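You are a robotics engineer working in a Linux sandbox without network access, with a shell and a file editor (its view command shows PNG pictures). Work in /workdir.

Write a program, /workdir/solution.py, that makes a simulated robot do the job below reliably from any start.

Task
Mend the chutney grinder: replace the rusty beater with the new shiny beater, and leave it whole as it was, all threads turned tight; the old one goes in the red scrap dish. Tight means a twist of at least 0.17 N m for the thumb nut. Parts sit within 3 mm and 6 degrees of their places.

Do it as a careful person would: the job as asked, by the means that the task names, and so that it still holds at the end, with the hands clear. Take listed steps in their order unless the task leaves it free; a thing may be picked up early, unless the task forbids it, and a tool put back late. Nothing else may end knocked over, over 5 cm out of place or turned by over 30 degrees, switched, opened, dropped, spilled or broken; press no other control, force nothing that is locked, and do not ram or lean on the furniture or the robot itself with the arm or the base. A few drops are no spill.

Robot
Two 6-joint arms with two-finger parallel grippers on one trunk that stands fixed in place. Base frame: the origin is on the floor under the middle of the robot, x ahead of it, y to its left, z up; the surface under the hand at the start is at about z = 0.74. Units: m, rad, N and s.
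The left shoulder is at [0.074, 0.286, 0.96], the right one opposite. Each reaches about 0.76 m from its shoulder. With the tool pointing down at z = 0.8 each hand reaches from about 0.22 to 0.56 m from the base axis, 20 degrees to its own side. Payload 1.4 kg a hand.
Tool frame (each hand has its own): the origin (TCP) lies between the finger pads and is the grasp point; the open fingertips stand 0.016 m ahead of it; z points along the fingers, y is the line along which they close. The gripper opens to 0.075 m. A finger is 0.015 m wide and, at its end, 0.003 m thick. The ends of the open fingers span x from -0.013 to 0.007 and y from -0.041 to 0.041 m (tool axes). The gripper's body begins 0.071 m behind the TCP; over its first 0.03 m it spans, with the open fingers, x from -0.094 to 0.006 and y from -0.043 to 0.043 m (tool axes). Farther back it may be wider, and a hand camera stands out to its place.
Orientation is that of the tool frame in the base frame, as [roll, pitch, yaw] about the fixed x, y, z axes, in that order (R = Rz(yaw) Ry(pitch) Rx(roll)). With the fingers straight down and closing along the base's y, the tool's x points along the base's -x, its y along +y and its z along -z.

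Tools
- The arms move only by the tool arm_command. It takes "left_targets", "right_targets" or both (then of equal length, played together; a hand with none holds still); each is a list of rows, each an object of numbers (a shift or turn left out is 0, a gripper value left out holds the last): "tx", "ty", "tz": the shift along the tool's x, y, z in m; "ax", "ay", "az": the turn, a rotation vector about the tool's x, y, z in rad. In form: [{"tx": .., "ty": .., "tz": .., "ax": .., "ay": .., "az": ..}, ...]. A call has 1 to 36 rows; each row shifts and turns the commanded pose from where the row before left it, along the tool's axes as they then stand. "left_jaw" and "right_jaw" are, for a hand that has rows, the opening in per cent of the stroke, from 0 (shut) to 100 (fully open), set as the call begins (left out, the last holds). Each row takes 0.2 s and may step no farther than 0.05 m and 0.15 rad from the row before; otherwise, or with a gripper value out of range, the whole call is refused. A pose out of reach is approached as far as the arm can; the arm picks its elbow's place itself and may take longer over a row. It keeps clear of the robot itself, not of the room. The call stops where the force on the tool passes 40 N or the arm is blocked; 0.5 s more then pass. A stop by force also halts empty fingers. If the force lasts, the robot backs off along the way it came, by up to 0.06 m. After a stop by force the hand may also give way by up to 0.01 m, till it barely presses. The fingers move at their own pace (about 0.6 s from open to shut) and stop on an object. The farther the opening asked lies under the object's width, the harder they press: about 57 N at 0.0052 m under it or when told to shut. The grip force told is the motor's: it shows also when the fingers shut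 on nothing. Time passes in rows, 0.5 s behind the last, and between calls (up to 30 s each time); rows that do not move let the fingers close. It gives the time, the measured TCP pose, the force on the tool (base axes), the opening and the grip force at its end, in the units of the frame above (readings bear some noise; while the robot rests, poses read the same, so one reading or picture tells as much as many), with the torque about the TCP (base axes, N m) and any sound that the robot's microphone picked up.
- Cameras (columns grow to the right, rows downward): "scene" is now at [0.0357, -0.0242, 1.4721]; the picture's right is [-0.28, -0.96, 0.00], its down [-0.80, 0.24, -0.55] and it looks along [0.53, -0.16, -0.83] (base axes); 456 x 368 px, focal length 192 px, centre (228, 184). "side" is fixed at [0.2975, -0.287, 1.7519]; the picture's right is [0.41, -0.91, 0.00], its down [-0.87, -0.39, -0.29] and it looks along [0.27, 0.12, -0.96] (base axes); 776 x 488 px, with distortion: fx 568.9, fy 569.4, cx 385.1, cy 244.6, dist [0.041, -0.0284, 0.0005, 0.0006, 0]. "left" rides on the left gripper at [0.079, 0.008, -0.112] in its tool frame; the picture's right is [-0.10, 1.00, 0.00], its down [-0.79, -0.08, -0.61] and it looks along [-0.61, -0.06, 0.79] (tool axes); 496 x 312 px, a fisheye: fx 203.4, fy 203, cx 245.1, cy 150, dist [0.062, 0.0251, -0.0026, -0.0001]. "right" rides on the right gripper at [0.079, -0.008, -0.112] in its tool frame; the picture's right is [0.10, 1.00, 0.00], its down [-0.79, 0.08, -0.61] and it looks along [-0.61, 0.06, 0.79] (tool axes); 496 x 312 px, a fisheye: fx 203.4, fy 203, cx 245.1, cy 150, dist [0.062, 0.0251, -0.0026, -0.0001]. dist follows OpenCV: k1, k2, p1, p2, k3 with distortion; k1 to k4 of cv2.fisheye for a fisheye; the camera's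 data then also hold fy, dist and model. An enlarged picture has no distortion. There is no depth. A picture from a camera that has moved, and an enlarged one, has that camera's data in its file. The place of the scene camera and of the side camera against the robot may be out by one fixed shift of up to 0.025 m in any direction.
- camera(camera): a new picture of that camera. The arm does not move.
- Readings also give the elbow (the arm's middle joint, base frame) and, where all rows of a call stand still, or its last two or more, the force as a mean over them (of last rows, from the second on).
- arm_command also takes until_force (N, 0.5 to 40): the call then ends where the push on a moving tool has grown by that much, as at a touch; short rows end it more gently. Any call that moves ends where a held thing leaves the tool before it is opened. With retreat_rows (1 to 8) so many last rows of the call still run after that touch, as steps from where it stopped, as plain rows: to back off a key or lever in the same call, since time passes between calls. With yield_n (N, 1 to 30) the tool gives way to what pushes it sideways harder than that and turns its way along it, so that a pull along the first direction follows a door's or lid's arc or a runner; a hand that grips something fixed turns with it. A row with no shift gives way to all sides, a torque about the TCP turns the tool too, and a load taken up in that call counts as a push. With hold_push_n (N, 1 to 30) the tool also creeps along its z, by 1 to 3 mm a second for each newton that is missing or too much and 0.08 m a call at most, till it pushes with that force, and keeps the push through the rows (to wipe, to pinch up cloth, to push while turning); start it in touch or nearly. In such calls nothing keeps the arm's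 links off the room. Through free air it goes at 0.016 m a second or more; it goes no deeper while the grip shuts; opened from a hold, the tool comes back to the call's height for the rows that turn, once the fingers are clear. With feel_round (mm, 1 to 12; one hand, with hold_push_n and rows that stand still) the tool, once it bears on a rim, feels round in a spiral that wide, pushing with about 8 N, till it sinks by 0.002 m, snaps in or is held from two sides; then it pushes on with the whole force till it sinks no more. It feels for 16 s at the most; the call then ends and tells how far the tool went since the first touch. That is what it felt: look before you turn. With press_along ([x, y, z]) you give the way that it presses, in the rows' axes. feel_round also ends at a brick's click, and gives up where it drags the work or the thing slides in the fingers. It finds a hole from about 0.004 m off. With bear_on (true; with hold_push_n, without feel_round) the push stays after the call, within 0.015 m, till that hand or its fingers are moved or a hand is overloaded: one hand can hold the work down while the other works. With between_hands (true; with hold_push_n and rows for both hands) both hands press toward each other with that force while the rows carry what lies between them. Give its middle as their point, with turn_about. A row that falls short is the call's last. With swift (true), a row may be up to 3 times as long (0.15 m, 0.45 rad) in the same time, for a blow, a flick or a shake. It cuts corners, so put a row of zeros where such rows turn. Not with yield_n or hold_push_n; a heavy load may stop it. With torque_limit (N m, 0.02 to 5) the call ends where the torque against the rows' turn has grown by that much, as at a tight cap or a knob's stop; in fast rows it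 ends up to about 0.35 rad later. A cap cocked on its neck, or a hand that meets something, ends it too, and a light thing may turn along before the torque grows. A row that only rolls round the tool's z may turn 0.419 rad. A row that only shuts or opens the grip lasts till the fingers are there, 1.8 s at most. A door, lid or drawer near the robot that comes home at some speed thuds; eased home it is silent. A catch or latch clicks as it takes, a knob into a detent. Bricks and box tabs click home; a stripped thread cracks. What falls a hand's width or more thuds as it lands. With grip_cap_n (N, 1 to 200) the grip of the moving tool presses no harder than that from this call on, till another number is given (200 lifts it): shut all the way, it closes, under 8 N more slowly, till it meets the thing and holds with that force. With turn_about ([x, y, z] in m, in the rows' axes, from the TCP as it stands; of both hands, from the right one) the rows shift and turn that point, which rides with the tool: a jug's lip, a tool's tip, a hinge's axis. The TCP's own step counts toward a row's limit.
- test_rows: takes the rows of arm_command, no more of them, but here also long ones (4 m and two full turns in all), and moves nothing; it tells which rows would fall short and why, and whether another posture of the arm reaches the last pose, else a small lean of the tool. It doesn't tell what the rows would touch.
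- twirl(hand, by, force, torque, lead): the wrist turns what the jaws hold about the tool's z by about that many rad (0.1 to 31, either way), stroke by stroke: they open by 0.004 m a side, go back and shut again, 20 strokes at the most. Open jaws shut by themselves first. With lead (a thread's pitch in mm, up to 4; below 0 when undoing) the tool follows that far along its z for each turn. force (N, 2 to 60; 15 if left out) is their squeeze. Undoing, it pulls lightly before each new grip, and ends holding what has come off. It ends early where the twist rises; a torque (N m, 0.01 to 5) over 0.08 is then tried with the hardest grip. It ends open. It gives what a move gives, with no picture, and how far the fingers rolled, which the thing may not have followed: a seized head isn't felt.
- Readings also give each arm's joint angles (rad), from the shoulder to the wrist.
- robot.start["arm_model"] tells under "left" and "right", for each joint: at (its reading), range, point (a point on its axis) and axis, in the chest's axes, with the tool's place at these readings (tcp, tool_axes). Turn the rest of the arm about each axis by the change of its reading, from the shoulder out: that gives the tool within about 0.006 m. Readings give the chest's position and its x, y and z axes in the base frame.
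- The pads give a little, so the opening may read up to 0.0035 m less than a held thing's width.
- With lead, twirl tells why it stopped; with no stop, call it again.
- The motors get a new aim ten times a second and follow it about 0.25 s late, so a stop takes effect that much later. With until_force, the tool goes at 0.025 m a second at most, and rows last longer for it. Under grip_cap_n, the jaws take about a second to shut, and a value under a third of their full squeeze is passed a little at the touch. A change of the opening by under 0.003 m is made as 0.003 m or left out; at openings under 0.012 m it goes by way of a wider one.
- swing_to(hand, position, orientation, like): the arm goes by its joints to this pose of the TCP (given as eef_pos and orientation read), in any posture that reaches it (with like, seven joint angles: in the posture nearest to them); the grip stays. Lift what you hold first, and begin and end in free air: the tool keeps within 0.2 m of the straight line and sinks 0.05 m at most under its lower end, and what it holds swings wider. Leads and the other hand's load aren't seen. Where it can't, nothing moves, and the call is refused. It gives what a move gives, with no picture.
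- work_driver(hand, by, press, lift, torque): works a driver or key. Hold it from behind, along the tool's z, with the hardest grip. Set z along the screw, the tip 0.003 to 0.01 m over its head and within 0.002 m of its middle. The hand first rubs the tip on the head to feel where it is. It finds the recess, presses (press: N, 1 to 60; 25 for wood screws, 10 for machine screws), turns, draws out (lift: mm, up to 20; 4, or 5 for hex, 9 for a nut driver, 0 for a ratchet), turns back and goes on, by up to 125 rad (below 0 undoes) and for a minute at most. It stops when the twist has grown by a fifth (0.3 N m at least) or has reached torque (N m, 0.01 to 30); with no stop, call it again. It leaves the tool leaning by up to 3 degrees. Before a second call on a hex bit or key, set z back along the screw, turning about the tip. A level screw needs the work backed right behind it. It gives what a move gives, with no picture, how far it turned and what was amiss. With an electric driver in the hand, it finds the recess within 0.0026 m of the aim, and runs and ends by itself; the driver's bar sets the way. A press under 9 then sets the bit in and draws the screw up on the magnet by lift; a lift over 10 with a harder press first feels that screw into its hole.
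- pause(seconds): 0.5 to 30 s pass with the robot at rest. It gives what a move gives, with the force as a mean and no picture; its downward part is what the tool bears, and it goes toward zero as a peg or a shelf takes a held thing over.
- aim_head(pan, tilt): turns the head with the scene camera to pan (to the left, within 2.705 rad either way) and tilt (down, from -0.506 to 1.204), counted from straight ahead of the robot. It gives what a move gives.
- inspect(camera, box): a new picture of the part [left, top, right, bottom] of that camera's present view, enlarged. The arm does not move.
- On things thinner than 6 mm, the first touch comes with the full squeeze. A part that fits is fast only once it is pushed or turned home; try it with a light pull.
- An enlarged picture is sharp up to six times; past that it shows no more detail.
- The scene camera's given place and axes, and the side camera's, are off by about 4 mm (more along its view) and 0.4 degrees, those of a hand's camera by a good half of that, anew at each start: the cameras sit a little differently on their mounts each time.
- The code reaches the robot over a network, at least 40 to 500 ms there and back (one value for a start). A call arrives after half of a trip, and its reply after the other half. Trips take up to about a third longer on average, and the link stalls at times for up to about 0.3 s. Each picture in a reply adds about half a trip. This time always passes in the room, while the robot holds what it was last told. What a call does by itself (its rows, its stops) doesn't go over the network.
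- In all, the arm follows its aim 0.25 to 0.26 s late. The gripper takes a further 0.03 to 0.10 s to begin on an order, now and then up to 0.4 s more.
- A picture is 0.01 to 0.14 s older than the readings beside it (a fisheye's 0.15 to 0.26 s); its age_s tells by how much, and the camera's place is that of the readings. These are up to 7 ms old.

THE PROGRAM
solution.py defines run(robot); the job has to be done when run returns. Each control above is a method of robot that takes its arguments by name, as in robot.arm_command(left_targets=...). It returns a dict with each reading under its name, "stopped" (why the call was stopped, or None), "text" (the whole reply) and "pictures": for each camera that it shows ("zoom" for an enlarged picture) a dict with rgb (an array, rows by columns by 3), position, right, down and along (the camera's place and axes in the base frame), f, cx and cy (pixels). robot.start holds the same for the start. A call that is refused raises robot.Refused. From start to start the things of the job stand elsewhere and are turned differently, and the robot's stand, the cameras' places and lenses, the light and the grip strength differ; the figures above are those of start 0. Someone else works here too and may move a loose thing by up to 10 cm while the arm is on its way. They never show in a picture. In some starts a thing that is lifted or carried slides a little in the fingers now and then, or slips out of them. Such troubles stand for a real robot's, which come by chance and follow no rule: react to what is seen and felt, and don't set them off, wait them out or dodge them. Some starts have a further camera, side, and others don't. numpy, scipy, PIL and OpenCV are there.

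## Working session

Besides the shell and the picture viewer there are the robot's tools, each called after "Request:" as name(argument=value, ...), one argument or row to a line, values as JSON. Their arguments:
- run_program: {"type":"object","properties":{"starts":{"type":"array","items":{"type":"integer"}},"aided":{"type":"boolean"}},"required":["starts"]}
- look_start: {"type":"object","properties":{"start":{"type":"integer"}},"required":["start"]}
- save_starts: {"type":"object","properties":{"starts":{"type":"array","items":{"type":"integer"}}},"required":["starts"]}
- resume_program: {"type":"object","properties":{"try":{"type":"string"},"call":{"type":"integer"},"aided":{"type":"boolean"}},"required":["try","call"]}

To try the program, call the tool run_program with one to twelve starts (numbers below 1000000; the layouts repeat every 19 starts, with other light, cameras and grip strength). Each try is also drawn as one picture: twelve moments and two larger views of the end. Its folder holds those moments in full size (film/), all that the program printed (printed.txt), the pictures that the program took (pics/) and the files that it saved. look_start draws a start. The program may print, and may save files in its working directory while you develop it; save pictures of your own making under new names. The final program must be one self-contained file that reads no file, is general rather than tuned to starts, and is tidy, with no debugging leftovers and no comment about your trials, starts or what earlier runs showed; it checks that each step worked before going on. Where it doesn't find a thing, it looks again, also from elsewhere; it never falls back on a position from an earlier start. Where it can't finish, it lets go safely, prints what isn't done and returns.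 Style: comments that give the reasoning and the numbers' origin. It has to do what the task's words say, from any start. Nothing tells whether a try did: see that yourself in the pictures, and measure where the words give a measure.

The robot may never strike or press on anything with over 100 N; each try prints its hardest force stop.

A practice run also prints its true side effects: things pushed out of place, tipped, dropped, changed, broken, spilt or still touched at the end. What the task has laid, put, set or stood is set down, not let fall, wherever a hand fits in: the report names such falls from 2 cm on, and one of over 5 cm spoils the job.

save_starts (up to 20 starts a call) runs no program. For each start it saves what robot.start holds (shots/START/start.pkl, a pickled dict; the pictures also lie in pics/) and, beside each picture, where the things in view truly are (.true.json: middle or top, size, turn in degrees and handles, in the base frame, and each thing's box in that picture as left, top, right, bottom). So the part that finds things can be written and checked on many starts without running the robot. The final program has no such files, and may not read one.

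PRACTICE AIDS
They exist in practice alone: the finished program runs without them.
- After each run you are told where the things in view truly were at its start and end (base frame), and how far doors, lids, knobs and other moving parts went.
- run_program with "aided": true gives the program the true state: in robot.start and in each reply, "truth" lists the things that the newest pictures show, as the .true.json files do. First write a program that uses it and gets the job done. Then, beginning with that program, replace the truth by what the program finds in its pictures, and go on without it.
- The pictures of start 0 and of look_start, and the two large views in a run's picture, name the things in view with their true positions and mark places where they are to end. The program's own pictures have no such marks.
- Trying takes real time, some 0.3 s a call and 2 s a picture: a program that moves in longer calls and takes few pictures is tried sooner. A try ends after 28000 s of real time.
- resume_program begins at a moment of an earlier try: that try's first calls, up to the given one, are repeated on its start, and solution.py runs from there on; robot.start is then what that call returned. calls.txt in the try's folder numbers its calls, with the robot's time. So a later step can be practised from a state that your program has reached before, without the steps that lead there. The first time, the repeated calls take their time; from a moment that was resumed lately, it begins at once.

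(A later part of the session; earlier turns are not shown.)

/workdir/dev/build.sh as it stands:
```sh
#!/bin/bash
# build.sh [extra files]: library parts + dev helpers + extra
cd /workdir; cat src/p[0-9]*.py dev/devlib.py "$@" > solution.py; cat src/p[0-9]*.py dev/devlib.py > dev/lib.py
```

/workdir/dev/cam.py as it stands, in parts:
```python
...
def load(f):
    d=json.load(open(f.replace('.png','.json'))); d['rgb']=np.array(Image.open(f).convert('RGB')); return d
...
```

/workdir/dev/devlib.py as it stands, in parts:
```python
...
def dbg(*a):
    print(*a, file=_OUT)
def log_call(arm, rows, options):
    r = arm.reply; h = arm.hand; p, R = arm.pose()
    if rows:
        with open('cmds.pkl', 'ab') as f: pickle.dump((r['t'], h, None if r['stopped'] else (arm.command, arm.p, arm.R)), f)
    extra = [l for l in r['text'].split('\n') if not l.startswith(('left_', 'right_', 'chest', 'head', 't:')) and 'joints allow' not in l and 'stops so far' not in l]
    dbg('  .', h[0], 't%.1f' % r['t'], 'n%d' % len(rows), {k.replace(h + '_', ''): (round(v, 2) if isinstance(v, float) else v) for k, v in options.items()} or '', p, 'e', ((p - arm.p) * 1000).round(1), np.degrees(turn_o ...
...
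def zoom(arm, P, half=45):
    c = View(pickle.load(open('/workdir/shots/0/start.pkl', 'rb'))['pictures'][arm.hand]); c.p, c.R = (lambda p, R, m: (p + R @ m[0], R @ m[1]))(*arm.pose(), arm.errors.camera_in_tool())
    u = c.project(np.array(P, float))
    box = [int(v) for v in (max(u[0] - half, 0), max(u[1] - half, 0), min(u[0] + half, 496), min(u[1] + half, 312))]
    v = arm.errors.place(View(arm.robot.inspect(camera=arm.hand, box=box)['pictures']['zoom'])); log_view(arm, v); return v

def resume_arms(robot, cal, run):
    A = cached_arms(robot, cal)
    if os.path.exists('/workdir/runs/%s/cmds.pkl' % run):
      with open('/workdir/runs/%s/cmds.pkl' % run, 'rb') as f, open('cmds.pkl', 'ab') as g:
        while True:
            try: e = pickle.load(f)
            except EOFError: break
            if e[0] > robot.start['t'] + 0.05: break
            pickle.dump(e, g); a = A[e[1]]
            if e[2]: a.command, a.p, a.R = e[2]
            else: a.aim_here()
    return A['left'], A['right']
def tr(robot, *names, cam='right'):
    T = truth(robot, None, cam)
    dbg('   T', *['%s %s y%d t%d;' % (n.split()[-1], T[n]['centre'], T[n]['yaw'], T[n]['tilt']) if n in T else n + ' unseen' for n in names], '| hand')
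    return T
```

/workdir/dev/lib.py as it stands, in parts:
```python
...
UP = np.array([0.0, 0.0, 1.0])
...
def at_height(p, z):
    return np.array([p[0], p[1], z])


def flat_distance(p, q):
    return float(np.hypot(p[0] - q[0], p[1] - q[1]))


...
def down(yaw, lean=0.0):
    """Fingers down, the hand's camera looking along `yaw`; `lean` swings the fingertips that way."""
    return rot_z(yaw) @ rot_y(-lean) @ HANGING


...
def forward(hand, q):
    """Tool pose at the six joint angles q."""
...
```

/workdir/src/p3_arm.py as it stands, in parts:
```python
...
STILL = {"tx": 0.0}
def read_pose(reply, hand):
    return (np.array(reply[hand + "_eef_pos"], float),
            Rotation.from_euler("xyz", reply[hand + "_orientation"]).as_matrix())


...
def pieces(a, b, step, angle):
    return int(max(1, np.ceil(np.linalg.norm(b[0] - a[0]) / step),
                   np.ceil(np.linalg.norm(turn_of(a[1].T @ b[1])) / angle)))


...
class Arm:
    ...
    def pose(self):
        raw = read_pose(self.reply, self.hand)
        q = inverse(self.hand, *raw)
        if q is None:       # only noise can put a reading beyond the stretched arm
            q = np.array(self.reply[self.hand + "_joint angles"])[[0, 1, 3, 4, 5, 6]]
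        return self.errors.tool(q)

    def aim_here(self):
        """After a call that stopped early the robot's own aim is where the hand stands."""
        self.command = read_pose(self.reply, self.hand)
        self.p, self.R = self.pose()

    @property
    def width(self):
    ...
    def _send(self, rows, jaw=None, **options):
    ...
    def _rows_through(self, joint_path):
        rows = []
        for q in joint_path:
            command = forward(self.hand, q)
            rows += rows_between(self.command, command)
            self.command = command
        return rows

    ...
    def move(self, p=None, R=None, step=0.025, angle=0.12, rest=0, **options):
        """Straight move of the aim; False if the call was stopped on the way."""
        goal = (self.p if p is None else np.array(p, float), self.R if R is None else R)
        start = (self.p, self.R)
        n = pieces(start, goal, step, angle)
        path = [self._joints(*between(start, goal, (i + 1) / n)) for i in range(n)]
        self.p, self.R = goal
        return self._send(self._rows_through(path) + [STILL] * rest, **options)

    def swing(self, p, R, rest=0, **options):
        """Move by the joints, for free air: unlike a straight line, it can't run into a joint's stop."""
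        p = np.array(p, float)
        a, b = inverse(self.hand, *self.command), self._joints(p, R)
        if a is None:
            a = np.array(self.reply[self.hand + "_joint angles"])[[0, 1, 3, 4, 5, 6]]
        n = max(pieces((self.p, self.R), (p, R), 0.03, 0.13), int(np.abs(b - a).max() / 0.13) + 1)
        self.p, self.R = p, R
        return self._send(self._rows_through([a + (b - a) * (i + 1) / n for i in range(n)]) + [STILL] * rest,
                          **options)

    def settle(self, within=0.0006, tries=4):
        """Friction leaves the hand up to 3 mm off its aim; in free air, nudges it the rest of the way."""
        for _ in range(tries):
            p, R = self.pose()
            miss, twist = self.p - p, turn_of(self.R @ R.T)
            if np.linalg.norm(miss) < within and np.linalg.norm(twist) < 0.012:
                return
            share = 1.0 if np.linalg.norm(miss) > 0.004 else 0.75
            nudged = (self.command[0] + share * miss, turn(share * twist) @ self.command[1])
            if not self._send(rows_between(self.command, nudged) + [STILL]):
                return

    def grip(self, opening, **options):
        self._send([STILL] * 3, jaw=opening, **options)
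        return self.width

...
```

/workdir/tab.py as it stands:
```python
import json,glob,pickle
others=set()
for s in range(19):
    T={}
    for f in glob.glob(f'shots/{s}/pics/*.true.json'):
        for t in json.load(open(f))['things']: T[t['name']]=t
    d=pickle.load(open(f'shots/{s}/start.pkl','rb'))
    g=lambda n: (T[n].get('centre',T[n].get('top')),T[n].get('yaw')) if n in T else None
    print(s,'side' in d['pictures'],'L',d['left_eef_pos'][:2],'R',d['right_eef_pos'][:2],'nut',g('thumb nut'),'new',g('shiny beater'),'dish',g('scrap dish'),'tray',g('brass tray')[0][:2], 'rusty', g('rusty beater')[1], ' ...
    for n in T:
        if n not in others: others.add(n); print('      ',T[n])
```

```bash
cd /workdir; cat dev/e7.py; echo ------; cat dev/e8.py; cat dev/lay.py; python3 tab.py 2>/dev/null | head -30; cat shots/5/pics/*scene.true.json | head -c 3500
```

```text
def jar_truth(robot):
    T=truth(robot);j=T['chutney jar'];y=np.radians(j['yaw'])
    return at_height(np.array(j['centre'])-0.023*heading(y),0),y,T
def take(g,c,y):
    a=g.arm;p,Q=g.pose(c,y)
    a.swing(at_height(p-0.05*Q[:,2],max(0.93,p[2]+0.08)) if not g.on_handle else p-0.06*Q[:,2]+0.04*UP,Q,jaw=0.05)
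    a.move(p-0.03*Q[:,2]);a.move(p,step=0.01);a.settle(0.0015);return a.grip(0)
def run(robot):
    A=cached_arms(robot,'/workdir/runs/008_start5/cal.pkl');L,R=A['left'],A['right']
    L.park();R.park()
    c,y,T=jar_truth(robot);goal=(np.array([0.40,-0.08,0]),np.radians(-225))
    for g,c2,y2 in plan_jar_moves((R,L),(c,y),goal):
        take(g,c,y);a=g.arm
        n=int(abs(y2-y)/0.08)+2
        path=[g.pose(c+(c2-c)*u,y+(y2-y)*u) for u in np.arange(1,n+1)/n]
        path=[(p+0.003*UP,Q) for p,Q in path]
        a.p,a.R=path[-1];a._send(a._rows_through([a._joints(*x) for x in path]))
        truth(robot,('chutney jar',));a.move(a.p-0.003*UP);a.grip(0.045);a.move(a.p-0.035*a.R[:,2]);c,y=c2,y2
    c,y,T=jar_truth(robot);dbg(c,np.degrees(y))
    take(JarGrip(L,True,np.pi,1.05),c,y);truth(robot,('chutney jar',))
    g=max((JarGrip(R,False,f,0) for f in (0,np.pi)),key=lambda g:g.margin(c,y,0.04))
    p,Q=g.pose(c,y);R.move(p+0.03*UP,Q);R.move(p,step=0.01);R.settle();R.grip(0)
    for k in range(10):
        R.move(R.p+0.003*UP)
        if 'pop' in R.reply['text']: break
    R.move(p+0.04*UP);R.look();truth(robot,('chutney jar','chutney jar lid'))
    tr=np.array(T['brass tray']['centre']);S=tr+[0.0,-0.04,0]
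    Q2=down(yaw_of(Q)-0.6)
    R.move(at_height(S,0.922),Q2);R.move(at_height(S,0.80));R.move(at_height(S,0.778),step=0.005);truth(robot,('chutney jar','chutney jar lid'))
    R.grip(0.04);R.move(at_height(S,0.83));R.look();R.move(at_height(S,0.90));R.look();truth(robot,('chutney jar','chutney jar lid'))
    R.move(c+[0,0,0.90],down(R.azimuth(c)));R.look();L.look()
    robot.inspect(camera='scene',box=[150,100,330,260])
    pickle.dump((L.command,L.p,L.R,R.command,R.p,R.R),open('state.pkl','wb'))
------
def run(robot):
    L,R=resume_arms(robot,'/workdir/runs/008_start5/cal.pkl','019_start5')
    J=np.array([0.3915,-0.0715,0]);az=R.azimuth(J)
    def put(S,z,name,yaw):
        R.move(S+[0,0,0.885],down(yaw));R.move(S+[0,0,z+0.012]);R.move(S+[0,0,z-0.002],step=0.005);tr(robot,name);R.grip(0.034);R.move(S+[0,0,z+0.035]);tr(robot,name);zoom(R,S+[0,0,0.755],35);R.move(S+[0,0,0.885])
    put(np.array([0.475,-0.26,0]),0.744+0.016,'thumb nut',0.6)
    R.move(J+[0,0,0.87],down(az));R.move(J+[0,0,0.845]);R.settle(0.001);R.move(J+[0,0,0.825],step=0.008);R.settle(0.001);zoom(R,J+[0,0,0.815],35);R.grip(0)
    for k in range(4): R.move(R.p+0.003*UP);tr(robot,'sealing collar','chutney jar')
    R.move(J+[0,0,0.875],step=0.01);zoom(R,J+[0,0,0.835],40);R.move(J+[0,0,0.885])
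    put(np.array([0.435,-0.255,0]),0.744+0.017,'sealing collar',0)
    y=np.radians(136-135)
    R.move(J+[0,0,0.87],down(y));zoom(R,J+[0,0,0.805],50);R.move(J+[0,0,0.84],jaw=0.028);R.settle(0.001);R.move(J+[0,0,0.812],step=0.008);R.settle(0.001);R.grip(0);zoom(R,J+[0,0,0.80],55)
    for k in range(4): R.move(R.p+0.003*UP);tr(robot,'rusty beater','chutney jar')
    R.move(J+[0,0,0.86],step=0.01);zoom(R,J+[0,0,0.82],55);R.move(J+[0,0,0.89]);zoom(R,J+[0,0,0.805],25);tr(robot,'rusty beater')
    put(np.array([0.32,-0.27,0]),0.744+0.022,'rusty beater',0)
    B=np.array([0.578,-0.145,0.75])
    R.move(B+[-0.03,0,0.09],down(0.3,0.5));zoom(R,B,45);R.move(B+[-0.05,0,0.035],down(0.3,0.7));zoom(R,B,50)
    R.move(B+[-0.03,0,0.14],down(0.3,0.5));R.move(J+[0,0,0.89],down(y+0.8));zoom(R,J+[0,0,0.805],25);R.move(J+[0,0,0.89],down(y+1.57));zoom(R,J+[0,0,0.805],25)
import json,glob,numpy as np
LAY=[]
for s in range(19):
    T={}
    for f in glob.glob(f'/workdir/shots/{s}/pics/*.true.json'):
        for t in json.load(open(f))['things']: T[t['name']]=t
    LAY.append(T)
0 True L [0.2674, 0.0571] R [0.3116, -0.2855] nut ([0.423, -0.076, 0.827], -46.0) new ([0.64, -0.272, 0.749], -55.0) dish ([0.666, -0.438, 0.744], 180.0) tray [0.448, -0.433] rusty -46.0 pot [0.473, 0.157]
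       {'name': 'chutney jar', 'centre': [0.44, -0.092, 0.795], 'size': [0.186, 0.14, 0.111], 'yaw': -46.0, 'tilt': 0, 'foot_top_z': [0.74, 0.851], 'handles': [[0.497, -0.152, 0.817]], 'box': [155, 97, 228, 180]}
       {'name': 'shiny beater', 'centre': [0.64, -0.272, 0.749], 'size': [0.068, 0.068, 0.018], 'yaw': -55.0, 'tilt': 0, 'foot_top_z': [0.74, 0.758]}
       {'name': 'sealing collar', 'centre': [0.423, -0.076, 0.813], 'size': [0.02, 0.019, 0.01], 'yaw': -46.0, 'tilt': 0, 'foot_top_z': [0.808, 0.818]}
       {'name': 'thumb nut', 'centre': [0.423, -0.076, 0.827], 'size': [0.024, 0.024, 0.018], 'yaw': -46.0, 'tilt': 0, 'foot_top_z': [0.818, 0.836]}
       {'name': 'chutney jar lid', 'centre': [0.435, -0.088, 0.864], 'size': [0.158, 0.124, 0.04], 'yaw': -46.0, 'tilt': 0, 'foot_top_z': [0.844, 0.884], 'handles': [[0.423, -0.076, 0.873]], 'box': [152, 133, 217, 179]}
       {'name': 'rusty beater', 'centre': [0.423, -0.076, 0.799], 'size': [0.068, 0.068, 0.018], 'yaw': -46.0, 'tilt': 0, 'foot_top_z': [0.79, 0.808]}
       {'name': 'scrap dish', 'top': [0.666, -0.438, 0.744], 'size': [0.093, 0.093], 'yaw': 180.0}
       {'name': 'filter lid', 'centre': [0.373, 0.162, 0.753], 'size': [0.062, 0.062, 0.026], 'yaw': -90.0, 'tilt': 0, 'foot_top_z': [0.74, 0.766], 'box': [290, 87, 320, 115]}
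       {'name': 'brass tray', 'centre': [0.448, -0.433, 0.748], 'size': [0.235, 0.25, 0.016], 'yaw': -90.0, 'tilt': 0, 'foot_top_z': [0.74, 0.756], 'box': [32, 97, 129, 178]}
       {'name': 'filter pot', 'centre': [0.473, 0.157, 0.775], 'size': [0.056, 0.056, 0.07], 'yaw': -90.0, 'tilt': 0, 'foot_top_z': [0.74, 0.81], 'box': [287, 130, 300, 168]}
       {'name': 'pressing disc', 'centre': [0.378, 0.262, 0.769], 'size': [0.041, 0.041, 0.059], 'yaw': -90.0, 'tilt': 0, 'foot_top_z': [0.74, 0.799], 'box': [339, 94, 363, 120]}
       {'name': 'pierced cup', 'centre': [0.473, 0.262, 0.773], 'size': [0.056, 0.056, 0.066], 'yaw': -90.0, 'tilt': 0, 'foot_top_z': [0.74, 0.806], 'box': [329, 130, 361, 166]}
1 True L [0.2689, 0.0535] R [0.3248, -0.2241] nut ([0.379, -0.097, 0.827], -127.0) new ([0.643, -0.143, 0.749], 112.0) dish ([0.798, -0.351, 0.744], -158.0) tray [0.448, -0.383] rusty -127.0 pot [0.473, 0.207]
2 True L [0.3074, 0.1304] R [0.2594, -0.0888] nut ([0.488, 0.091, 0.827], -97.0) new ([0.628, 0.016, 0.749], -153.0) dish ([0.772, -0.342, 0.744], -100.0) tray [0.498, -0.333] rusty -97.0 pot [0.523, 0.257]
3 True L [0.2556, 0.4647] R [0.3099, -0.127] nut ([0.495, 0.094, 0.827], -72.0) new ([0.59, -0.095, 0.749], -92.0) dish ([0.733, -0.332, 0.744], 17.0) tray [0.448, -0.333] rusty -72.0 pot [0.473, 0.257]
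       {'name': 'red gift box right front ear', 'centre': [0.354, 0.655, 0.741], 'handles': [[0.358, 0.636, 0.741]], 'moves': 'turns', 'axis': [-1.0, 0.0, 0.0], 'pivot': [0.352, 0.68, 0.741], 'now': -0.0, 'shut_open': [90.0, 0.0], 'box': [319, 74, 347, 105]}
       {'name': 'red gift box right inner wall', 'centre': [0.443, 0.568, 0.741], 'handles': [[0.443, 0.543, 0.741]], 'moves': 'turns', 'axis': [-1.0, 0.0, 0.0], 'pivot': [0.443, 0.602, 0.741], 'now': 0.0, 'shut_open': [90.0, 0.0], 'box': [280, 105, 310, 147]}
       {'name': 'red gift box right wall top', 'centre': [0.443, 0.605, 0.741], 'moves': 'turns', 'axis': [-1.0, 0.0, 0.0], 'pivot': [0.443, 0.609, 0.741], 'now': 0.0, 'shut_open': [90.0, 0.0], 'box': [308, 106, 313, 129]}
       {'name': 'red gift box right outer wall', 'centre': [0.443, 0.642, 0.741], 'moves': 'turns', 'axis': [-1.0, 0.0, 0.0], 'pivot': [0.443, 0.677, 0.741], 'now': -0.0, 'shut_open': [90.0, 0.0], 'box': [310, 102, 342, 143]}
       {'name': 'red gift box front wall', 'centre': [0.353, 0.765, 0.741], 'moves': 'turns', 'axis': [0.0, 1.0, 0.0], 'pivot': [0.387, 0.765, 0.741], 'now': 0.0, 'shut_open': [90.0, 0.0], 'box': [339, 65, 411, 109]}
4 True L [0.2616, 0.456] R [0.2956, -0.1547] nut ([0.494, 0.064, 0.827], -110.0) new ([0.602, -0.151, 0.749], 86.0) dish ([0.714, -0.282, 0.744], 40.0) tray [0.398, -0.333] rusty -110.0 pot [0.423, 0.257]
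       {'name': 'red gift box right back ear', 'centre': [0.482, 0.655, 0.741], 'handles': [[0.478, 0.636, 0.741]], 'moves': 'turns', 'axis': [-1.0, 0.0, 0.0], 'pivot': [0.484, 0.68, 0.741], 'now': 0.0, 'shut_open': [90.0, 0.0], 'box': [337, 139, 361, 161]}
5 True L [0.2577, 0.0948] R [0.32, -0.2287] nut ([0.388, 0.003, 0.827], -72.0) new ([0.578, -0.137, 0.749], -78.0) dish ([0.612, -0.295, 0.744], -92.0) tray [0.398, -0.333] rusty -72.0 pot [0.423, 0.257]
       {'name': 'red scrap dish', 'centre': [0.612, -0.295, 0.751], 'size': [0.105, 0.105, 0.022], 'yaw': -92.0, 'tilt': 0, 'foot_top_z': [0.74, 0.762], 'box': [118, 188, 135, 202]}
6 True L [0.2837, 0.4238] R [0.2834, -0.1758] nut ([0.402, -0.025, 0.827], -72.0) new ([0.629, -0.151, 0.749], -149.0) dish ([0.712, -0.321, 0.744], 12.0) tray [0.448, -0.333] rusty -72.0 pot [0.473, 0.257]
7 True L [0.2672, 0.4501] R [0.3081, -0.1322] nut ([0.433, 0.072, 0.827], -81.0) new ([0.624, -0.203, 0.749], 135.0) dish ([0.683, -0.388, 0.744], -86.0) tray [0.398, -0.333] rusty -81.0 pot [0.423, 0.257]
8 True L [0.2591, 0.0848] R [0.312, -0.2419] nut ([0.374, -0.015, 0.827], -83.0) new ([0.583, -0.154, 0.749], -32.0) dish ([0.643, -0.34, 0.744], 139.0) tray [0.398, -0.333] rusty -83.0 pot [0.423, 0.257]
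9 True L [0.284, 0.4267] R [0.2813, -0.1804] nut ([0.39, -0.018, 0.827], -22.0) new ([0.643, -0.168, 0.749], 109.0) dish ([0.746, -0.33, 0.744], -19.0) tray [0.448, -0.333] rusty -22.0 pot [0.473, 0.257]
10 True L [0.3069, 0.1317] R [0.2887, -0.1678] nut ([0.425, 0.086, 0.827], -123.0) new ([0.646, -0.256, 0.749], -96.0) dish ([0.684, -0.372, 0.744], -79.0) tray [0.398, -0.333] rusty -123.0 pot [0.423, 0.257]
{"time_s": 0.0, "things": [{"name": "chutney jar", "centre": [0.395, -0.019, 0.795], "size": [0.186, 0.14, 0.111], "yaw": -72.0, "tilt": 0, "foot_top_z": [0.74, 0.851], "handles": [[0.42, -0.098, 0.817]], "box": [177, 172, 228, 223]}, {"name": "shiny beater", "centre": [0.578, -0.137, 0.749], "size": [0.068, 0.068, 0.018], "yaw": -78.0, "tilt": 0, "foot_top_z": [0.74, 0.758], "box": [217, 148, 233, 160]}, {"name": "sealing collar", "centre": [0.388, 0.003, 0.813], "size": [0.02, 0.019, 0.01], "yaw": -72.0, "tilt": 0, "foot_top_z": [0.808, 0.818]}, {"name": "thumb nut", "centre": [0.388, 0.003, 0.827], "size": [0.024, 0.024, 0.018], "yaw": -72.0, "tilt": 0, "foot_top_z": [0.818, 0.836], "box": [191, 188, 199, 197]}, {"name": "chutney jar lid", "centre": [0.393, -0.013, 0.864], "size": [0.158, 0.124, 0.04], "yaw": -72.0, "tilt": 0, "foot_top_z": [0.844, 0.884], "handles": [[0.388, 0.003, 0.873]], "box": [177, 173, 220, 207]}, {"name": "rusty beater", "centre": [0.388, 0.003, 0.799], "size": [0.068, 0.068, 0.018], "yaw": -72.0, "tilt": 0, "foot_top_z": [0.79, 0.808], "box": [187, 189, 206, 203]}, {"name": "scrap dish", "top": [0.612, -0.295, 0.744], "size": [0.093, 0.093], "yaw": -92.0}, {"name": "brass tray", "centre": [0.398, -0.333, 0.748], "size": [0.235, 0.25, 0.016], "yaw": -90.0, "tilt": 0, "foot_top_z": [0.74, 0.756], "box": [250, 152, 331, 218]}, {"name": "filter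 lid", "centre": [0.323, 0.262, 0.753], "size": [0.062, 0.062, 0.026], "yaw": -90.0, "tilt": 0, "foot_top_z": [0.74, 0.766], "box": [112, 230, 131, 248]}, {"name": "filter pot", "centre": [0.423, 0.257, 0.775], "size": [0.056, 0.056, 0.07], "yaw": -90.0, "tilt": 0, "foot_top_z": [0.74, 0.81], "box": [106, 196, 127, 219]}, {"name": "pressing disc", "centre": [0.328, 0.362, 0.769], "size": [0.041, 0.041, 0.059], "yaw": -90.0, "tilt": 0, "foot_top_z": [0.74, 0.799], "box": [78, 237, 97, 251]}, {"name": "pierced cup", "centre": [0.423, 0.362, 0.773], "size": [0.056, 0.056, 0.066], "yaw": -90.0, "tilt": 0, "foot_top_z": [0.74, 0.806], "box": [72, 202, 100, 225]}, {"name": "red scrap dish", "centre": [0.612, -0.295, 0.751], "size": [0.105, 0.105, 0.022], "yaw": -92.0, "tilt": 0, "foot_top_z": [0.74, 0.762], "box": [246, 130, 274, 152]}]}
```

View /workdir/start0/pics/000_side.png

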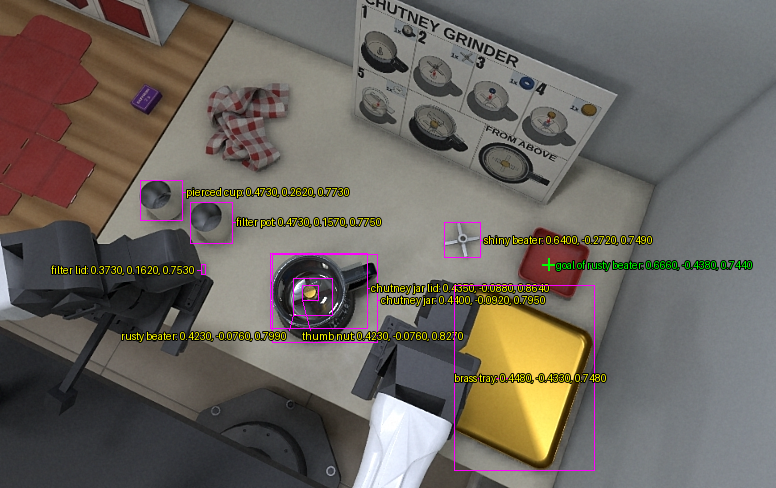

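```bash
cd /workdir; sed -n '195,270p' runs/020_start5/calls.txt | cut -c1-130; grep -E "T |view" runs/020_start5/out.txt | cut -c1-200
```

```text
195 288.7 s arm_command
196 288.8 s inspect
197 288.9 s camera
198 291.7 s arm_command
199 293.3 s arm_command
200 294.4 s arm_command
201 294.7 s camera
202 296.1 s arm_command
203 297.1 s arm_command
204 297.1 s camera
205 297.3 s inspect
206 298.7 s arm_command
207 301.1 s arm_command
208 302.0 s arm_command
209 303.0 s arm_command
210 304.0 s arm_command
211 305.0 s arm_command
212 305.9 s arm_command
213 307.1 s arm_command
214 308.1 s arm_command
215 308.2 s inspect
216 309.6 s arm_command
217 310.4 s arm_command
218 310.4 s camera
219 311.2 s arm_command
220 311.3 s camera
221 312.1 s arm_command
222 312.2 s camera
223 313.0 s arm_command
224 313.1 s camera
225 314.5 s arm_command
226 314.5 s inspect
227 315.4 s arm_command
228 317.6 s arm_command
229 319.2 s arm_command
230 320.4 s arm_command
231 320.5 s camera
232 321.9 s arm_command
233 322.9 s arm_command
234 322.9 s camera
235 323.0 s inspect
236 324.4 s arm_command
237 326.6 s arm_command
238 326.7 s inspect
239 327.7 s arm_command
240 328.7 s arm_command
241 329.6 s arm_command
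242 331.0 s arm_command
243 332.0 s arm_command
244 333.0 s arm_command
245 334.0 s arm_command
246 334.9 s arm_command
247 336.3 s arm_command
248 336.4 s inspect
249 337.2 s arm_command
250 337.3 s camera
251 338.1 s arm_command
252 338.2 s camera
253 339.0 s arm_command
254 339.0 s camera
255 339.9 s arm_command
256 339.9 s camera
257 341.3 s arm_command
258 341.4 s inspect
259 342.4 s arm_command
260 342.5 s inspect
261 342.6 s camera
262 345.0 s arm_command
263 346.6 s arm_command
264 347.9 s arm_command
265 347.9 s camera
266 349.5 s arm_command
267 350.5 s arm_command
268 350.6 s camera
269 350.7 s inspect
270 352.1 s arm_command
  . r t291.7 n11  [ 0.4746 -0.2591  0.8848] e [-0.4  0.9 -0.2] [-0.1 -0.6  0.1] F [-8.  -1.8 -1.5] T [ 0.04 -0.04  0.06] w 0.0223 g 57.9 
  . r t293.3 n5  [ 0.4754 -0.2606  0.7731] e [ 0.4 -0.6  1.1] [-0.  -0.5 -0. ] F [-1.1  0.1  1.6] T [-0.03  0.05  0.  ] w 0.0223 g 57.6 
  . r t294.4 n3  [ 0.475  -0.26    0.7605] e [ 0.  -0.   2.5] [-0.1 -0.4 -0. ] F [-3.6 -0.2  5.4] T [ 0.04 -0.01 -0.02] w 0.0223 g 58.0 
   T nut [0.475, -0.25, 0.754] y79 t5; | hand
  . r t296.1 n3 {'jaw': 45.33} [ 0.4744 -0.26    0.7594] e [-0.6  0.   1.4] [-0.1 -0.2 -0.2] F [-1.8 -0.3  2.2] T [-0.02  0.03  0.03] w 0.0335 g 0.0 
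  . r t297.1 n2  [ 0.4742 -0.2593  0.7925] e [-0.8  0.7 -2.5] [-0.1 -0.1 -0.2] F [ 3.9  0.1 -2.6] T [ 0.01 -0.04  0.02] w 0.0335 g 0.0 
   T nut [0.475, -0.25, 0.753] y79 t0; | hand
  view 1 
  . r t298.7 n4  [ 0.4733 -0.2599  0.8831] e [-1.7  0.1 -1.9] [-0.1 -0.2 -0.3] F [ 1.2  0.3 -2.3] T [ 0.05 -0.03 -0.02] w 0.0335 g 0.0 
  . r t301.1 n9  [ 0.3914 -0.0689  0.8689] e [-0.1  2.6 -1.1] [ 0.3 -0.5  0.1] F [-4.7 -3.6  0.7] T [0.05 0.01 0.04] w 0.0335 g 0.1 
  . r t302.0 n2  [ 0.3907 -0.0694  0.846 ] e [-0.8  2.1  1. ] [ 0.1 -0.3 -0. ] F [1.2 1.4 0.9] T [-0.04  0.04  0.05] w 0.0335 g 0.1 
  . r t303.0 n2  [ 0.3913 -0.0704  0.8456] e [-0.2  1.1  0.6] [ 0.  -0.2 -0.1] F [ 0.3 -0.1  1.7] T [-0.02  0.02  0.01] w 0.0335 g 0.1 
  . r t304.0 n2  [ 0.3924 -0.0726  0.8452] e [ 0.9 -1.1  0.2] [ 0.1  0.1 -0.4] F [-1.1 -0.9  0.3] T [-0.01  0.01 -0.02] w 0.0335 g 0.0 
  . r t305.0 n2  [ 0.3913 -0.0723  0.8442] e [-0.2 -0.8 -0.8] [-0.   0.1 -0.2] F [-1.  -0.7  0.3] T [-0.01  0.01 -0.03] w 0.0335 g 0.0 
  . r t305.9 n2  [ 0.3925 -0.0716  0.845 ] e [ 1.  -0.1  0. ] [ 0.1 -0.2 -0.2] F [-3.5 -2.8 -0.6] T [ 0.    0.   -0.05] w 0.0335 g 0.0 
  . r t307.1 n3  [ 0.3917 -0.0719  0.8268] e [ 0.2 -0.4  1.8] [ 0.1 -0.1 -0.2] F [-1.8  0.   1.8] T [-0.04  0.06 -0.02] w 0.0335 g 0.1 
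  . r t308.1 n2  [ 0.3918 -0.0719  0.8249] e [ 0.3 -0.4 -0.1] [-0.1  0.1  0. ] F [-3.4 -2.5  0.6] T [ 0.04  0.03 -0.04] w 0.0335 g 0.1 
  view 2 
  . r t309.6 n3 {'jaw': 0.0} [ 0.3916 -0.0718  0.8249] e [ 0.1 -0.3 -0.1] [-0.   0.1  0.2] F [0.1 0.3 0.9] T [0.01 0.04 0.01] w 0.0184 g 58.1 
  . r t310.4 n1  [ 0.3921 -0.0711  0.8265] e [ 0.6  0.4 -1.5] [0.  0.1 0.2] F [-3.4 -2.5 -0.8] T [ 0.06 -0.01 -0.07] w 0.0184 g 57.8 
   T collar [0.395, -0.062, 0.815] y136 t0; jar [0.377, -0.046, 0.796] y136 t0; | hand
  . r t311.2 n1  [ 0.3918 -0.0718  0.8276] e [ 0.3 -0.3 -3.4] [-0.   0.1  0.2] F [-1.2  0.8 -2. ] T [ 0.   -0.05 -0.01] w 0.0184 g 57.9 
   T collar [0.394, -0.062, 0.816] y136 t0; jar [0.377, -0.046, 0.796] y136 t0; | hand
  . r t312.1 n1  [ 0.3919 -0.0717  0.8303] e [ 0.4 -0.2 -3.7] [-0.   0.2  0.2] F [ 0.7  0.4 -1.9] T [ 0.02 -0.03 -0.02] w 0.0184 g 57.9 
   T collar [0.394, -0.062, 0.818] y136 t0; jar [0.377, -0.046, 0.796] y136 t0; | hand
  . r t313.0 n1  [ 0.3915 -0.0716  0.832 ] e [-0.  -0.1 -5. ] [-0.1  0.2  0.3] F [ 0.8  0.3 -1.8] T [-0.01  0.01 -0.03] w 0.0184 g 58.2 
   T collar [0.394, -0.062, 0.82] y136 t0; jar [0.377, -0.046, 0.796] y136 t0; | hand
  . r t314.5 n4  [ 0.3907 -0.0713  0.8703] e [-0.8  0.2 -4.7] [-0.1  0.2  0.4] F [-0.7  0.  -2.6] T [ 0.02 -0.01  0.01] w 0.0184 g 57.6 
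  view 3 
  . r t315.4 n1  [ 0.3912 -0.0715  0.8809] e [-0.3 -0.  -4.1] [-0.1  0.2  0.4] F [-0.3 -0.5 -2.4] T [ 0.01  0.03 -0.01] w 0.0184 g 57.7 
  . r t317.6 n8  [ 0.4347 -0.2553  0.8844] e [-0.3 -0.3 -0.6] [-0.4  0.1  0.7] F [-4.6 -0.7 -1.5] T [ 0.03 -0.01  0.  ] w 0.0184 g 58.3 
  . r t319.2 n5  [ 0.4361 -0.2551  0.7741] e [ 1.1 -0.1  1.1] [-0.3 -0.1  0.6] F [ 1.1 -0.1  1.1] T [0.   0.05 0.02] w 0.0184 g 58.1 
  . r t320.4 n3  [ 0.4366 -0.2557  0.76  ] e [ 1.6 -0.7  1. ] [-0.3 -0.1  0.6] F [-0.9  0.6  2. ] T [0.   0.04 0.01] w 0.0184 g 57.9 
   T collar [0.438, -0.247, 0.75] y104 t0; | hand
  . r t321.9 n3 {'jaw': 45.33} [ 0.4357 -0.255   0.759 ] e [ 0.7 -0.   0. ] [-0.4  0.1  0.6] F [0.3 0.  0.7] T [-0.01 -0.01  0.03] w 0.0342 g 0.1 
  . r t322.9 n2  [ 0.4356 -0.2555  0.7926] e [ 0.6 -0.5 -3.4] [-0.4 -0.   0.6] F [ 0.6  1.1 -3. ] T [ 0.01 -0.01  0.02] w 0.0342 g 0.0 
   T collar [0.437, -0.247, 0.749] y104 t0; | hand
  view 4 
  . r t324.4 n4  [ 0.4353 -0.2549  0.8832] e [ 0.3  0.1 -1.8] [-0.4 -0.   0.7] F [ 1.3 -0.5 -1.3] T [ 0.01 -0.05 -0.01] w 0.0342 g 0.1 
  . r t326.6 n8  [ 0.3918 -0.0717  0.8687] e [ 0.3 -0.2 -1.3] [-0.1  0.   0.7] F [3.1 1.3 0.6] T [-0.03 -0.03  0.  ] w 0.0342 g 0.0 
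  view 5 
  . r t327.7 n2 {'jaw': 37.33} [ 0.3925 -0.0707  0.8405] e [1.  0.8 0.5] [-0.1  0.   0.6] F [-0.5  0.2  2.3] T [-0.03  0.03  0.03] w 0.0284 g 0.2 
  . r t328.7 n2  [ 0.3906 -0.0718  0.8376] e [-0.9 -0.3 -2.4] [-0.2  0.2  0.5] F [1.9 1.1 0.9] T [-0.01  0.01 -0.01] w 0.0284 g 0.0 
  . r t329.6 n2  [ 0.391  -0.0722  0.8396] e [-0.5 -0.7 -0.4] [-0.   0.1 -0.2] F [-3.5 -1.9 -2. ] T [ 0.   -0.02  0.01] w 0.0284 g 0.0 
  . r t331.0 n4  [ 0.3916 -0.0719  0.8171] e [ 0.1 -0.4  5.1] [ 0.1 -0.2 -0.2] F [2.6 2.8 9. ] T [-0.23 -0.56  0.03] w 0.0281 g 0.0 
  . r t332.0 n2  [ 0.3908 -0.0722  0.8159] e [-0.7 -0.7  3.9] [-0.4  0.  -0.1] F [-3.9 -0.5 14.2] T [-0.31 -0.92  0.04] w 0.0281 g 0.0 
  . r t333.0 n2  [ 0.3902 -0.0721  0.8145] e [-1.3 -0.6  2.5] [-0.4 -0.3 -0.1] F [-1.3  2.4 18.2] T [-0.56 -1.22  0.08] w 0.0281 g 0.1 
  . r t334.0 n2  [ 0.39   -0.0723  0.8142] e [-1.5 -0.8  2.2] [-0.5  0.1 -0.2] F [-6.1  1.3 20.9] T [-0.58 -1.42  0.02] w 0.0281 g 0.0 
  . r t334.9 n2  [ 0.3898 -0.0725  0.8141] e [-1.7 -1.   2.1] [-0.6  0.6 -0.1] F [-3.9  3.4 24.8] T [-0.69 -1.63  0.02] w 0.0281 g 0.1 
  . r t336.3 n3 {'jaw': 0.0} [ 0.3898 -0.0715  0.8129] e [-1.7  0.   0.9] [ 0.2  0.7 -0.1] F [-1.2  1.4 22.8] T [-0.28 -0.84 -0.02] w 0.0169 g 58.0 
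  view 6 
  . r t337.2 n1  [ 0.39   -0.0714  0.8133] e [-1.5  0.1 -1.7] [ 0.3  0.7 -0.1] F [-3.7 -1.2 18.4] T [-0.22 -0.76 -0.01] w 0.0169 g 57.5 
   T beater [0.394, -0.062, 0.799] y137 t3; jar [0.377, -0.046, 0.795] y136 t0; | hand
  . r t338.1 n1  [ 0.3901 -0.0715  0.8138] e [-1.4  0.  -4.2] [ 0.3  0.7 -0.1] F [-6.1 -2.1 14. ] T [-0.17 -0.83 -0.04] w 0.0166 g 57.8 
   T beater [0.394, -0.062, 0.799] y137 t3; jar [0.377, -0.046, 0.795] y136 t0; | hand
  . r t339.0 n1  [ 0.3904 -0.0715  0.8143] e [-1.1  0.  -6.7] [ 0.3  0.7 -0.1] F [-5.2 -0.5 10.3] T [-0.22 -0.69 -0.01] w 0.0166 g 57.5 
   T beater [0.394, -0.062, 0.799] y137 t2; jar [0.377, -0.046, 0.795] y136 t0; | hand
  . r t339.9 n1  [ 0.3905 -0.0715  0.8147] e [-1.   0.  -9.3] [ 0.3  0.6 -0. ] F [1.5 2.9 7.7] T [-0.21 -0.47 -0.06] w 0.0166 g 58.0 
   T beater [0.394, -0.062, 0.799] y137 t2; jar [0.377, -0.046, 0.795] y136 t0; | hand
  . r t341.3 n4  [ 0.3919 -0.0717  0.845 ] e [  0.4  -0.2 -15. ] [0.4 0.8 0.2] F [-1.   0.4 -2.7] T [-0.05  0.   -0.02] w 0.0166 g 58.1 
  view 7 
  . r t342.4 n2  [ 0.3944 -0.0718  0.8738] e [  2.9  -0.3 -16.2] [ 0.7  0.3 -0.1] F [ 0.1  0.5 -2.3] T [ 0.05  0.   -0.04] w 0.0166 g 57.8 
  view 8 
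   T beater [0.398, -0.062, 0.857] y137 t3; | hand
  . r t345.0 n9  [ 0.3255 -0.2643  0.8695] e [  5.5   5.7 -15.5] [ 1.8 -0.4 -0.3] F [ 3.9  0.7 -2.2] T [ 0.09 -0.02 -0.05] w 0.0166 g 57.9 
  . r t346.6 n5  [ 0.3211 -0.2665  0.7691] e [ 1.1  3.5 -8.9] [1.2 0.6 0. ] F [ 2.1  0.3 25. ] T [ 0.   -0.46  0.09] w 0.0166 g 58.0 
  . r t347.9 n3  [ 0.3186 -0.2661  0.7694] e [-1.4  3.9  5.4] [1.3 1.6 0.1] F [ 1.4 -0.5 15. ] T [-0.09 -0.25  0.05] w 0.0166 g 58.2 ['stopped in row 3 (right hand): the force on the tool passed its l
   T beater [0.325, -0.256, 0.753] y147 t1; | hand
  . r t349.5 n3 {'jaw': 45.33} [ 0.3169 -0.2654  0.768 ] e [-1.8  0.7 -1.4] [0.  0.3 0.1] F [ 0.4  0.3 11.6] T [-0.07 -0.17  0.03] w 0.0342 g 0.1 
  . r t350.5 n2  [ 0.3185 -0.2683  0.7954] e [-1.5  1.7 -5.6] [-0.   0.4 -0.3] F [ 1.3  0.3 -1.5] T [ 0.03  0.   -0.03] w 0.0346 g 0.2 
   T beater [0.324, -0.258, 0.753] y145 t0; | hand
  view 9 
  . r t352.1 n4  [ 0.3191 -0.2684  0.878 ] e [-0.9  1.6 -7. ] [-0.   0.5 -0.3] F [-0.1 -0.5 -1.1] T [ 0.05 -0.02 -0.01] w 0.0346 g 0.0 
  . r t355.0 n11  [ 0.5459 -0.145   0.832 ] e [-2.1  0.  -8. ] [ 0.1  0.7 -0.2] F [-7.3 -2.2  1. ] T [ 0.04  0.01 -0.02] w 0.0346 g 0.0 
  view 10 
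  . r t356.3 n3  [ 0.527 -0.147  0.778] e [-1. -2. -7.] [-0.3  0.6  0. ] F [2.4 0.1 0.9] T [0.05 0.1  0.02] w 0.0346 g 0.1 
  view 11 
  . r t358.0 n5  [ 0.5477 -0.1467  0.8852] e [-0.3 -1.7 -4.8] [-0.3 -0.1 -0.3] F [-6.6 -1.6 -1.3] T [-0.02 -0.06 -0.01] w 0.0346 g 0.1 
  . r t360.0 n7  [ 0.392  -0.0716  0.8843] e [ 0.5 -0.1 -5.7] [-0.3 -0.  -0.3] F [5.  3.2 0.1] T [-0.03 -0.03 -0.04] w 0.0346 g 0.0 
  view 12 
  . r t362.1 n7  [ 0.3904 -0.0737  0.8836] e [-1.1 -2.2 -6.4] [-0.3  0.6 -0.2] F [ 4.3  4.  -0.6] T [-0.04 -0.02 -0.05] w 0.0346 g 0.1 
  view 13 
```

```bash
cd /workdir; ls runs/020_start5/views runs/020_start5/pics | head -80; cat dev/mont.py; cat dev/e6.py | head -60
```

```text
runs/020_start5/pics:
233_right.json
233_right.png
237_right.json
237_right.png
240_right.json
240_right.png
241_zoom.json
241_zoom.png
252_zoom.json
252_zoom.png
255_right.json
255_right.png
257_right.json
257_right.png
259_right.json
259_right.png
261_right.json
261_right.png
263_zoom.json
263_zoom.png
269_right.json
269_right.png
272_right.json
272_right.png
273_zoom.json
273_zoom.png
276_zoom.json
276_zoom.png
286_zoom.json
286_zoom.png
288_right.json
288_right.png
291_right.json
291_right.png
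293_right.json
293_right.png
295_right.json
295_right.png
297_zoom.json
297_zoom.png
299_zoom.json
299_zoom.png
300_right.json
300_right.png
304_right.json
304_right.png
307_right.json
307_right.png
308_zoom.json
308_zoom.png
311_zoom.json
311_zoom.png
314_zoom.json
314_zoom.png
317_zoom.json
317_zoom.png
319_zoom.json
319_zoom.png

runs/020_start5/views:
001.pkl
002.pkl
003.pkl
004.pkl
005.pkl
006.pkl
007.pkl
008.pkl
009.pkl
010.pkl
011.pkl
012.pkl
013.pkl
import sys
from PIL import Image, ImageDraw
def mont(files,out,cols=3,scale=1.0):
    ims=[Image.open(f).convert('RGB') for f in files]
    ims=[i.resize((int(i.width*scale),int(i.height*scale)),Image.LANCZOS) for i in ims]
    w=max(i.width for i in ims);h=max(i.height for i in ims)
    rows=(len(ims)+cols-1)//cols
    W=Image.new('RGB',(w*cols,h*rows))
    for k,(i,f) in enumerate(zip(ims,files)):
        W.paste(i,(w*(k%cols),h*(k//cols)))
        ImageDraw.Draw(W).text((w*(k%cols)+3,h*(k//cols)+3),'/'.join(f.split('/')[-3:]).replace('/pics','').replace('.png',''),fill=(0,255,0))
    W.save(out)
if __name__=='__main__':
    mont(sys.argv[3:],'/tmp/m.png',int(sys.argv[1]),float(sys.argv[2]))
def run(robot):
    A=cached_arms(robot,'/workdir/runs/008_start4/cal.pkl');L,R=A['left'],A['right']
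    L.park();R.park()
    for a in (L,R):
      dbg(a.hand,a.errors.x[:6])
      for q2,q4,roll in ((0.95,1.38,0.6),(1.15,1.0,0.0),(1.2,0.7,0.0)):
        for q3 in (0.7,0.6,0.5,0.45,0.4,0.35,0.6):
            q=np.array([0.1*(a is L)-0.05*(a is R),q2,q3,q4,np.pi/2,roll])
            if a.errors.tool(q)[0][2]<0.86 or a.errors.tool(q)[0][0]>0.72: continue
            a.swing(*a.errors.tool(q),rest=1)
            got=np.array(a.reply[a.hand+'_joint angles'])[[0,1,3,4,5,6]]
            dbg('   q',q,'diff',got-q,a.torque,a.force,a.pose()[0],bool(a.reply['stopped']))
        a.park()
```

```bash
cd /workdir; python3 - <<'E'
import pickle
from PIL import Image
fs=[]
for n in (5,9,10,11,8,7):
    d=pickle.load(open('runs/020_start5/views/%03d.pkl'%n,'rb'));Image.fromarray(d['rgb']).save('/tmp/v%d.png'%n);print(n,d['rgb'].shape,d['f'])
E
python3 dev/mont.py 3 1.0 /tmp/v5.png /tmp/v9.png /tmp/v10.png /tmp/v11.png /tmp/v8.png /tmp/v7.png
```

```text
5 (496, 496, 3) [924.1 924.1]
9 (496, 496, 3) [1376.6 1376.6]
10 (496, 496, 3) [974.4 974.4]
11 (496, 496, 3) [946.5 946.5]
8 (496, 496, 3) [1850.3 1850.3]
7 (496, 496, 3) [855.3 855.3]
```

View /tmp/m.png

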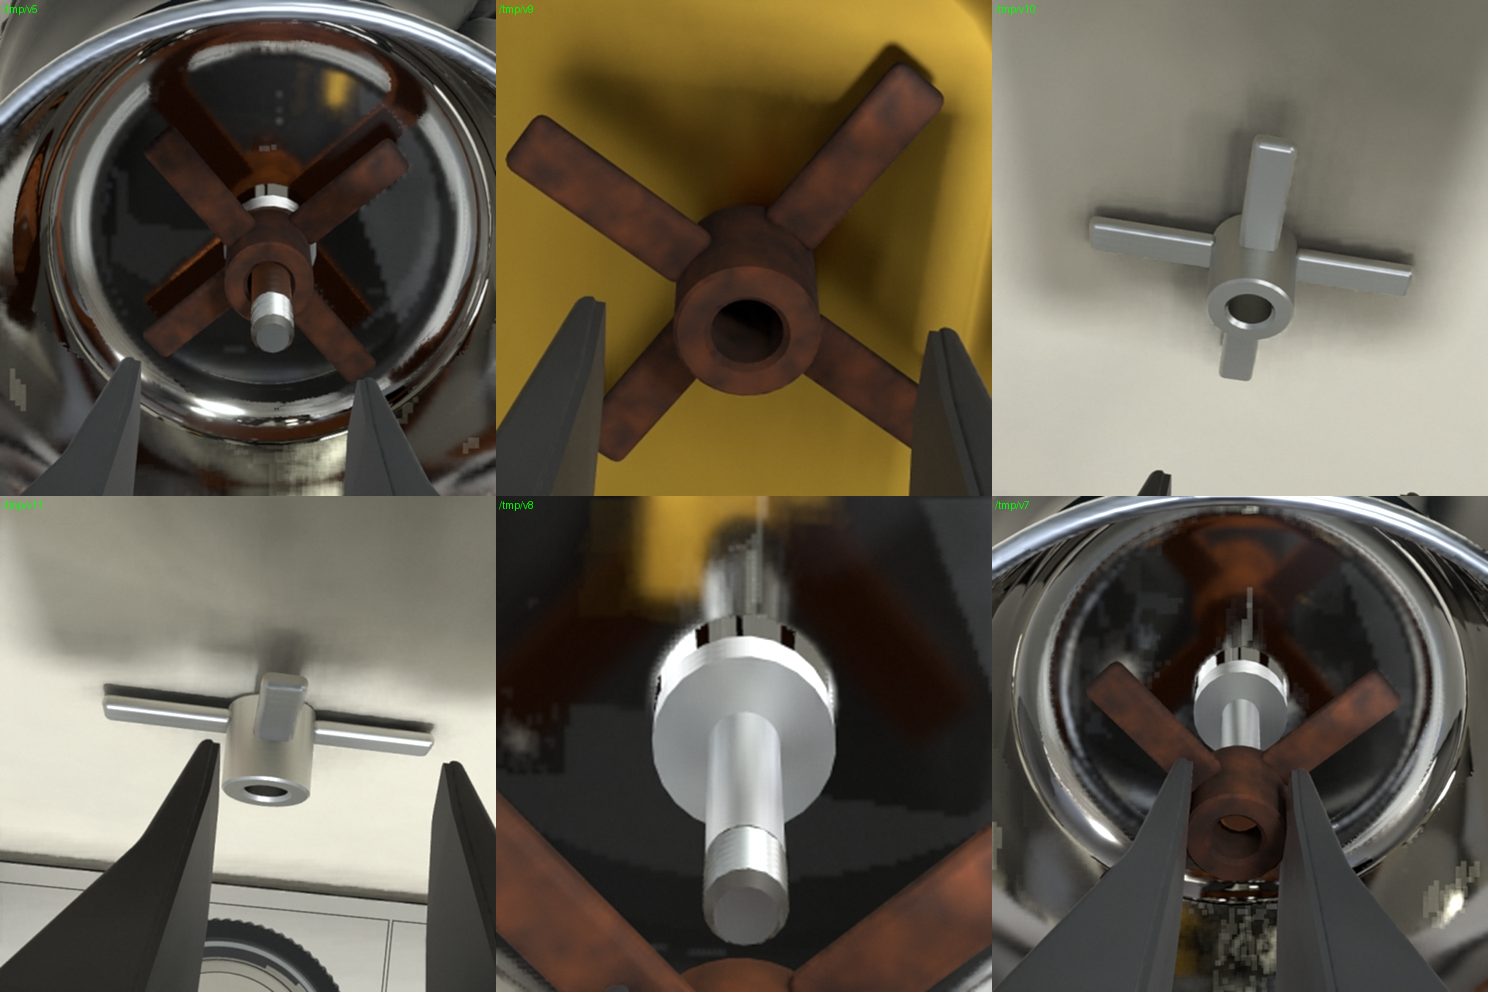

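```bash
cd /workdir; python3 - <<'E'
s=open('src/p3_arm.py').read()
s=s.replace('''        self.command = read_pose(self.reply, self.hand)
        self.p, self.R = self.pose()
''','''        self.command = read_pose(self.reply, self.hand)
        self.p, self.R = self.pose()
        self.trim = np.zeros(3)
''')
s=s.replace('''            command = forward(self.hand, q)
            rows +=''','''            p, R = forward(self.hand, q)
            command = (p + self.trim, R)
            rows +=''')
s=s.replace('''        n = pieces(start, goal, step, angle)
        path''','''        if flat_distance(start[0], goal[0]) > 0.01:
            self.trim = np.zeros(3)
        n = pieces(start, goal, step, angle)
        path''')
s=s.replace('''        self.p, self.R = p, R
        return self._send(self._rows_through([a''','''        self.p, self.R, self.trim = p, R, np.zeros(3)
        return self._send(self._rows_through([a''')
a=s.index('    def settle');b=s.index('    def grip(')
s=s[:a]+'''    def settle(self, within=0.0006, tries=4, upright=True):
        """Friction leaves the hand up to 3 mm off its aim; in free air, nudges it the rest of the way."""
        for _ in range(tries):
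            miss = (self.p - self.pose()[0]) * [1, 1, upright]
            if np.linalg.norm(miss) < within:
                return
            self.trim = np.clip(self.trim + 0.75 * miss, -0.005, 0.005)
            if not self.move(rest=1):
                return

'''+s[b:]
open('src/p3_arm.py','w').write(s)
d=open('dev/devlib.py').read()
d=d.replace("(arm.command, arm.p, arm.R))","(arm.command, arm.p, arm.R, arm.trim))").replace("if e[2]: a.command, a.p, a.R = e[2]","if e[2]: a.command, a.p, a.R, a.trim = (e[2] + (np.zeros(3),))[:4]")
open('dev/devlib.py','w').write(d)
E
cat > dev/e9.py <<'E'
def feel(R,push=6,r=4):
    along=R.command[1].T@-UP
    R._send([STILL]*3,hold_push_n=push,feel_round=r,press_along=[float(v) for v in along]);R.aim_here()
def run(robot):
    L,R=resume_arms(robot,'/workdir/runs/008_start5/cal.pkl','020_start5')
    J=np.array([0.3915,-0.0715,0])
    R.move(R.p+0.004*UP,until_force=0.5);dbg(R.reply['text'])
    y=np.radians(46)
    R.move(J+[0,0,0.87],down(y),jaw=0.028);R.move(J+[0,0,0.84]);R.settle(0.001,upright=False);R.move(J+[0,0,0.813],step=0.008);R.settle(0.001,upright=False);R.grip(0);zoom(R,J+[0,0,0.80],55)
    R.move(J+[0,0,0.835],step=0.006);R.move(J+[0,0,0.866],step=0.01);tr(robot,'rusty beater','chutney jar');zoom(R,J+[0,0,0.83],55)
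    for off in ([0,0,0],[0.0025,0,0],[0,0.0035,0]):
        R.move(J+off+[0,0,0.862]);R.settle(upright=False);tr(robot,'rusty beater')
        R.move(J+off+[0,0,0.846],step=0.003);tr(robot,'rusty beater')
        feel(R);dbg(R.reply['text']);tr(robot,'rusty beater','chutney jar')
        R.move(at_height(R.p,0.866),step=0.008)
E
dev/build.sh dev/e9.py
```

```text
(no output)
```

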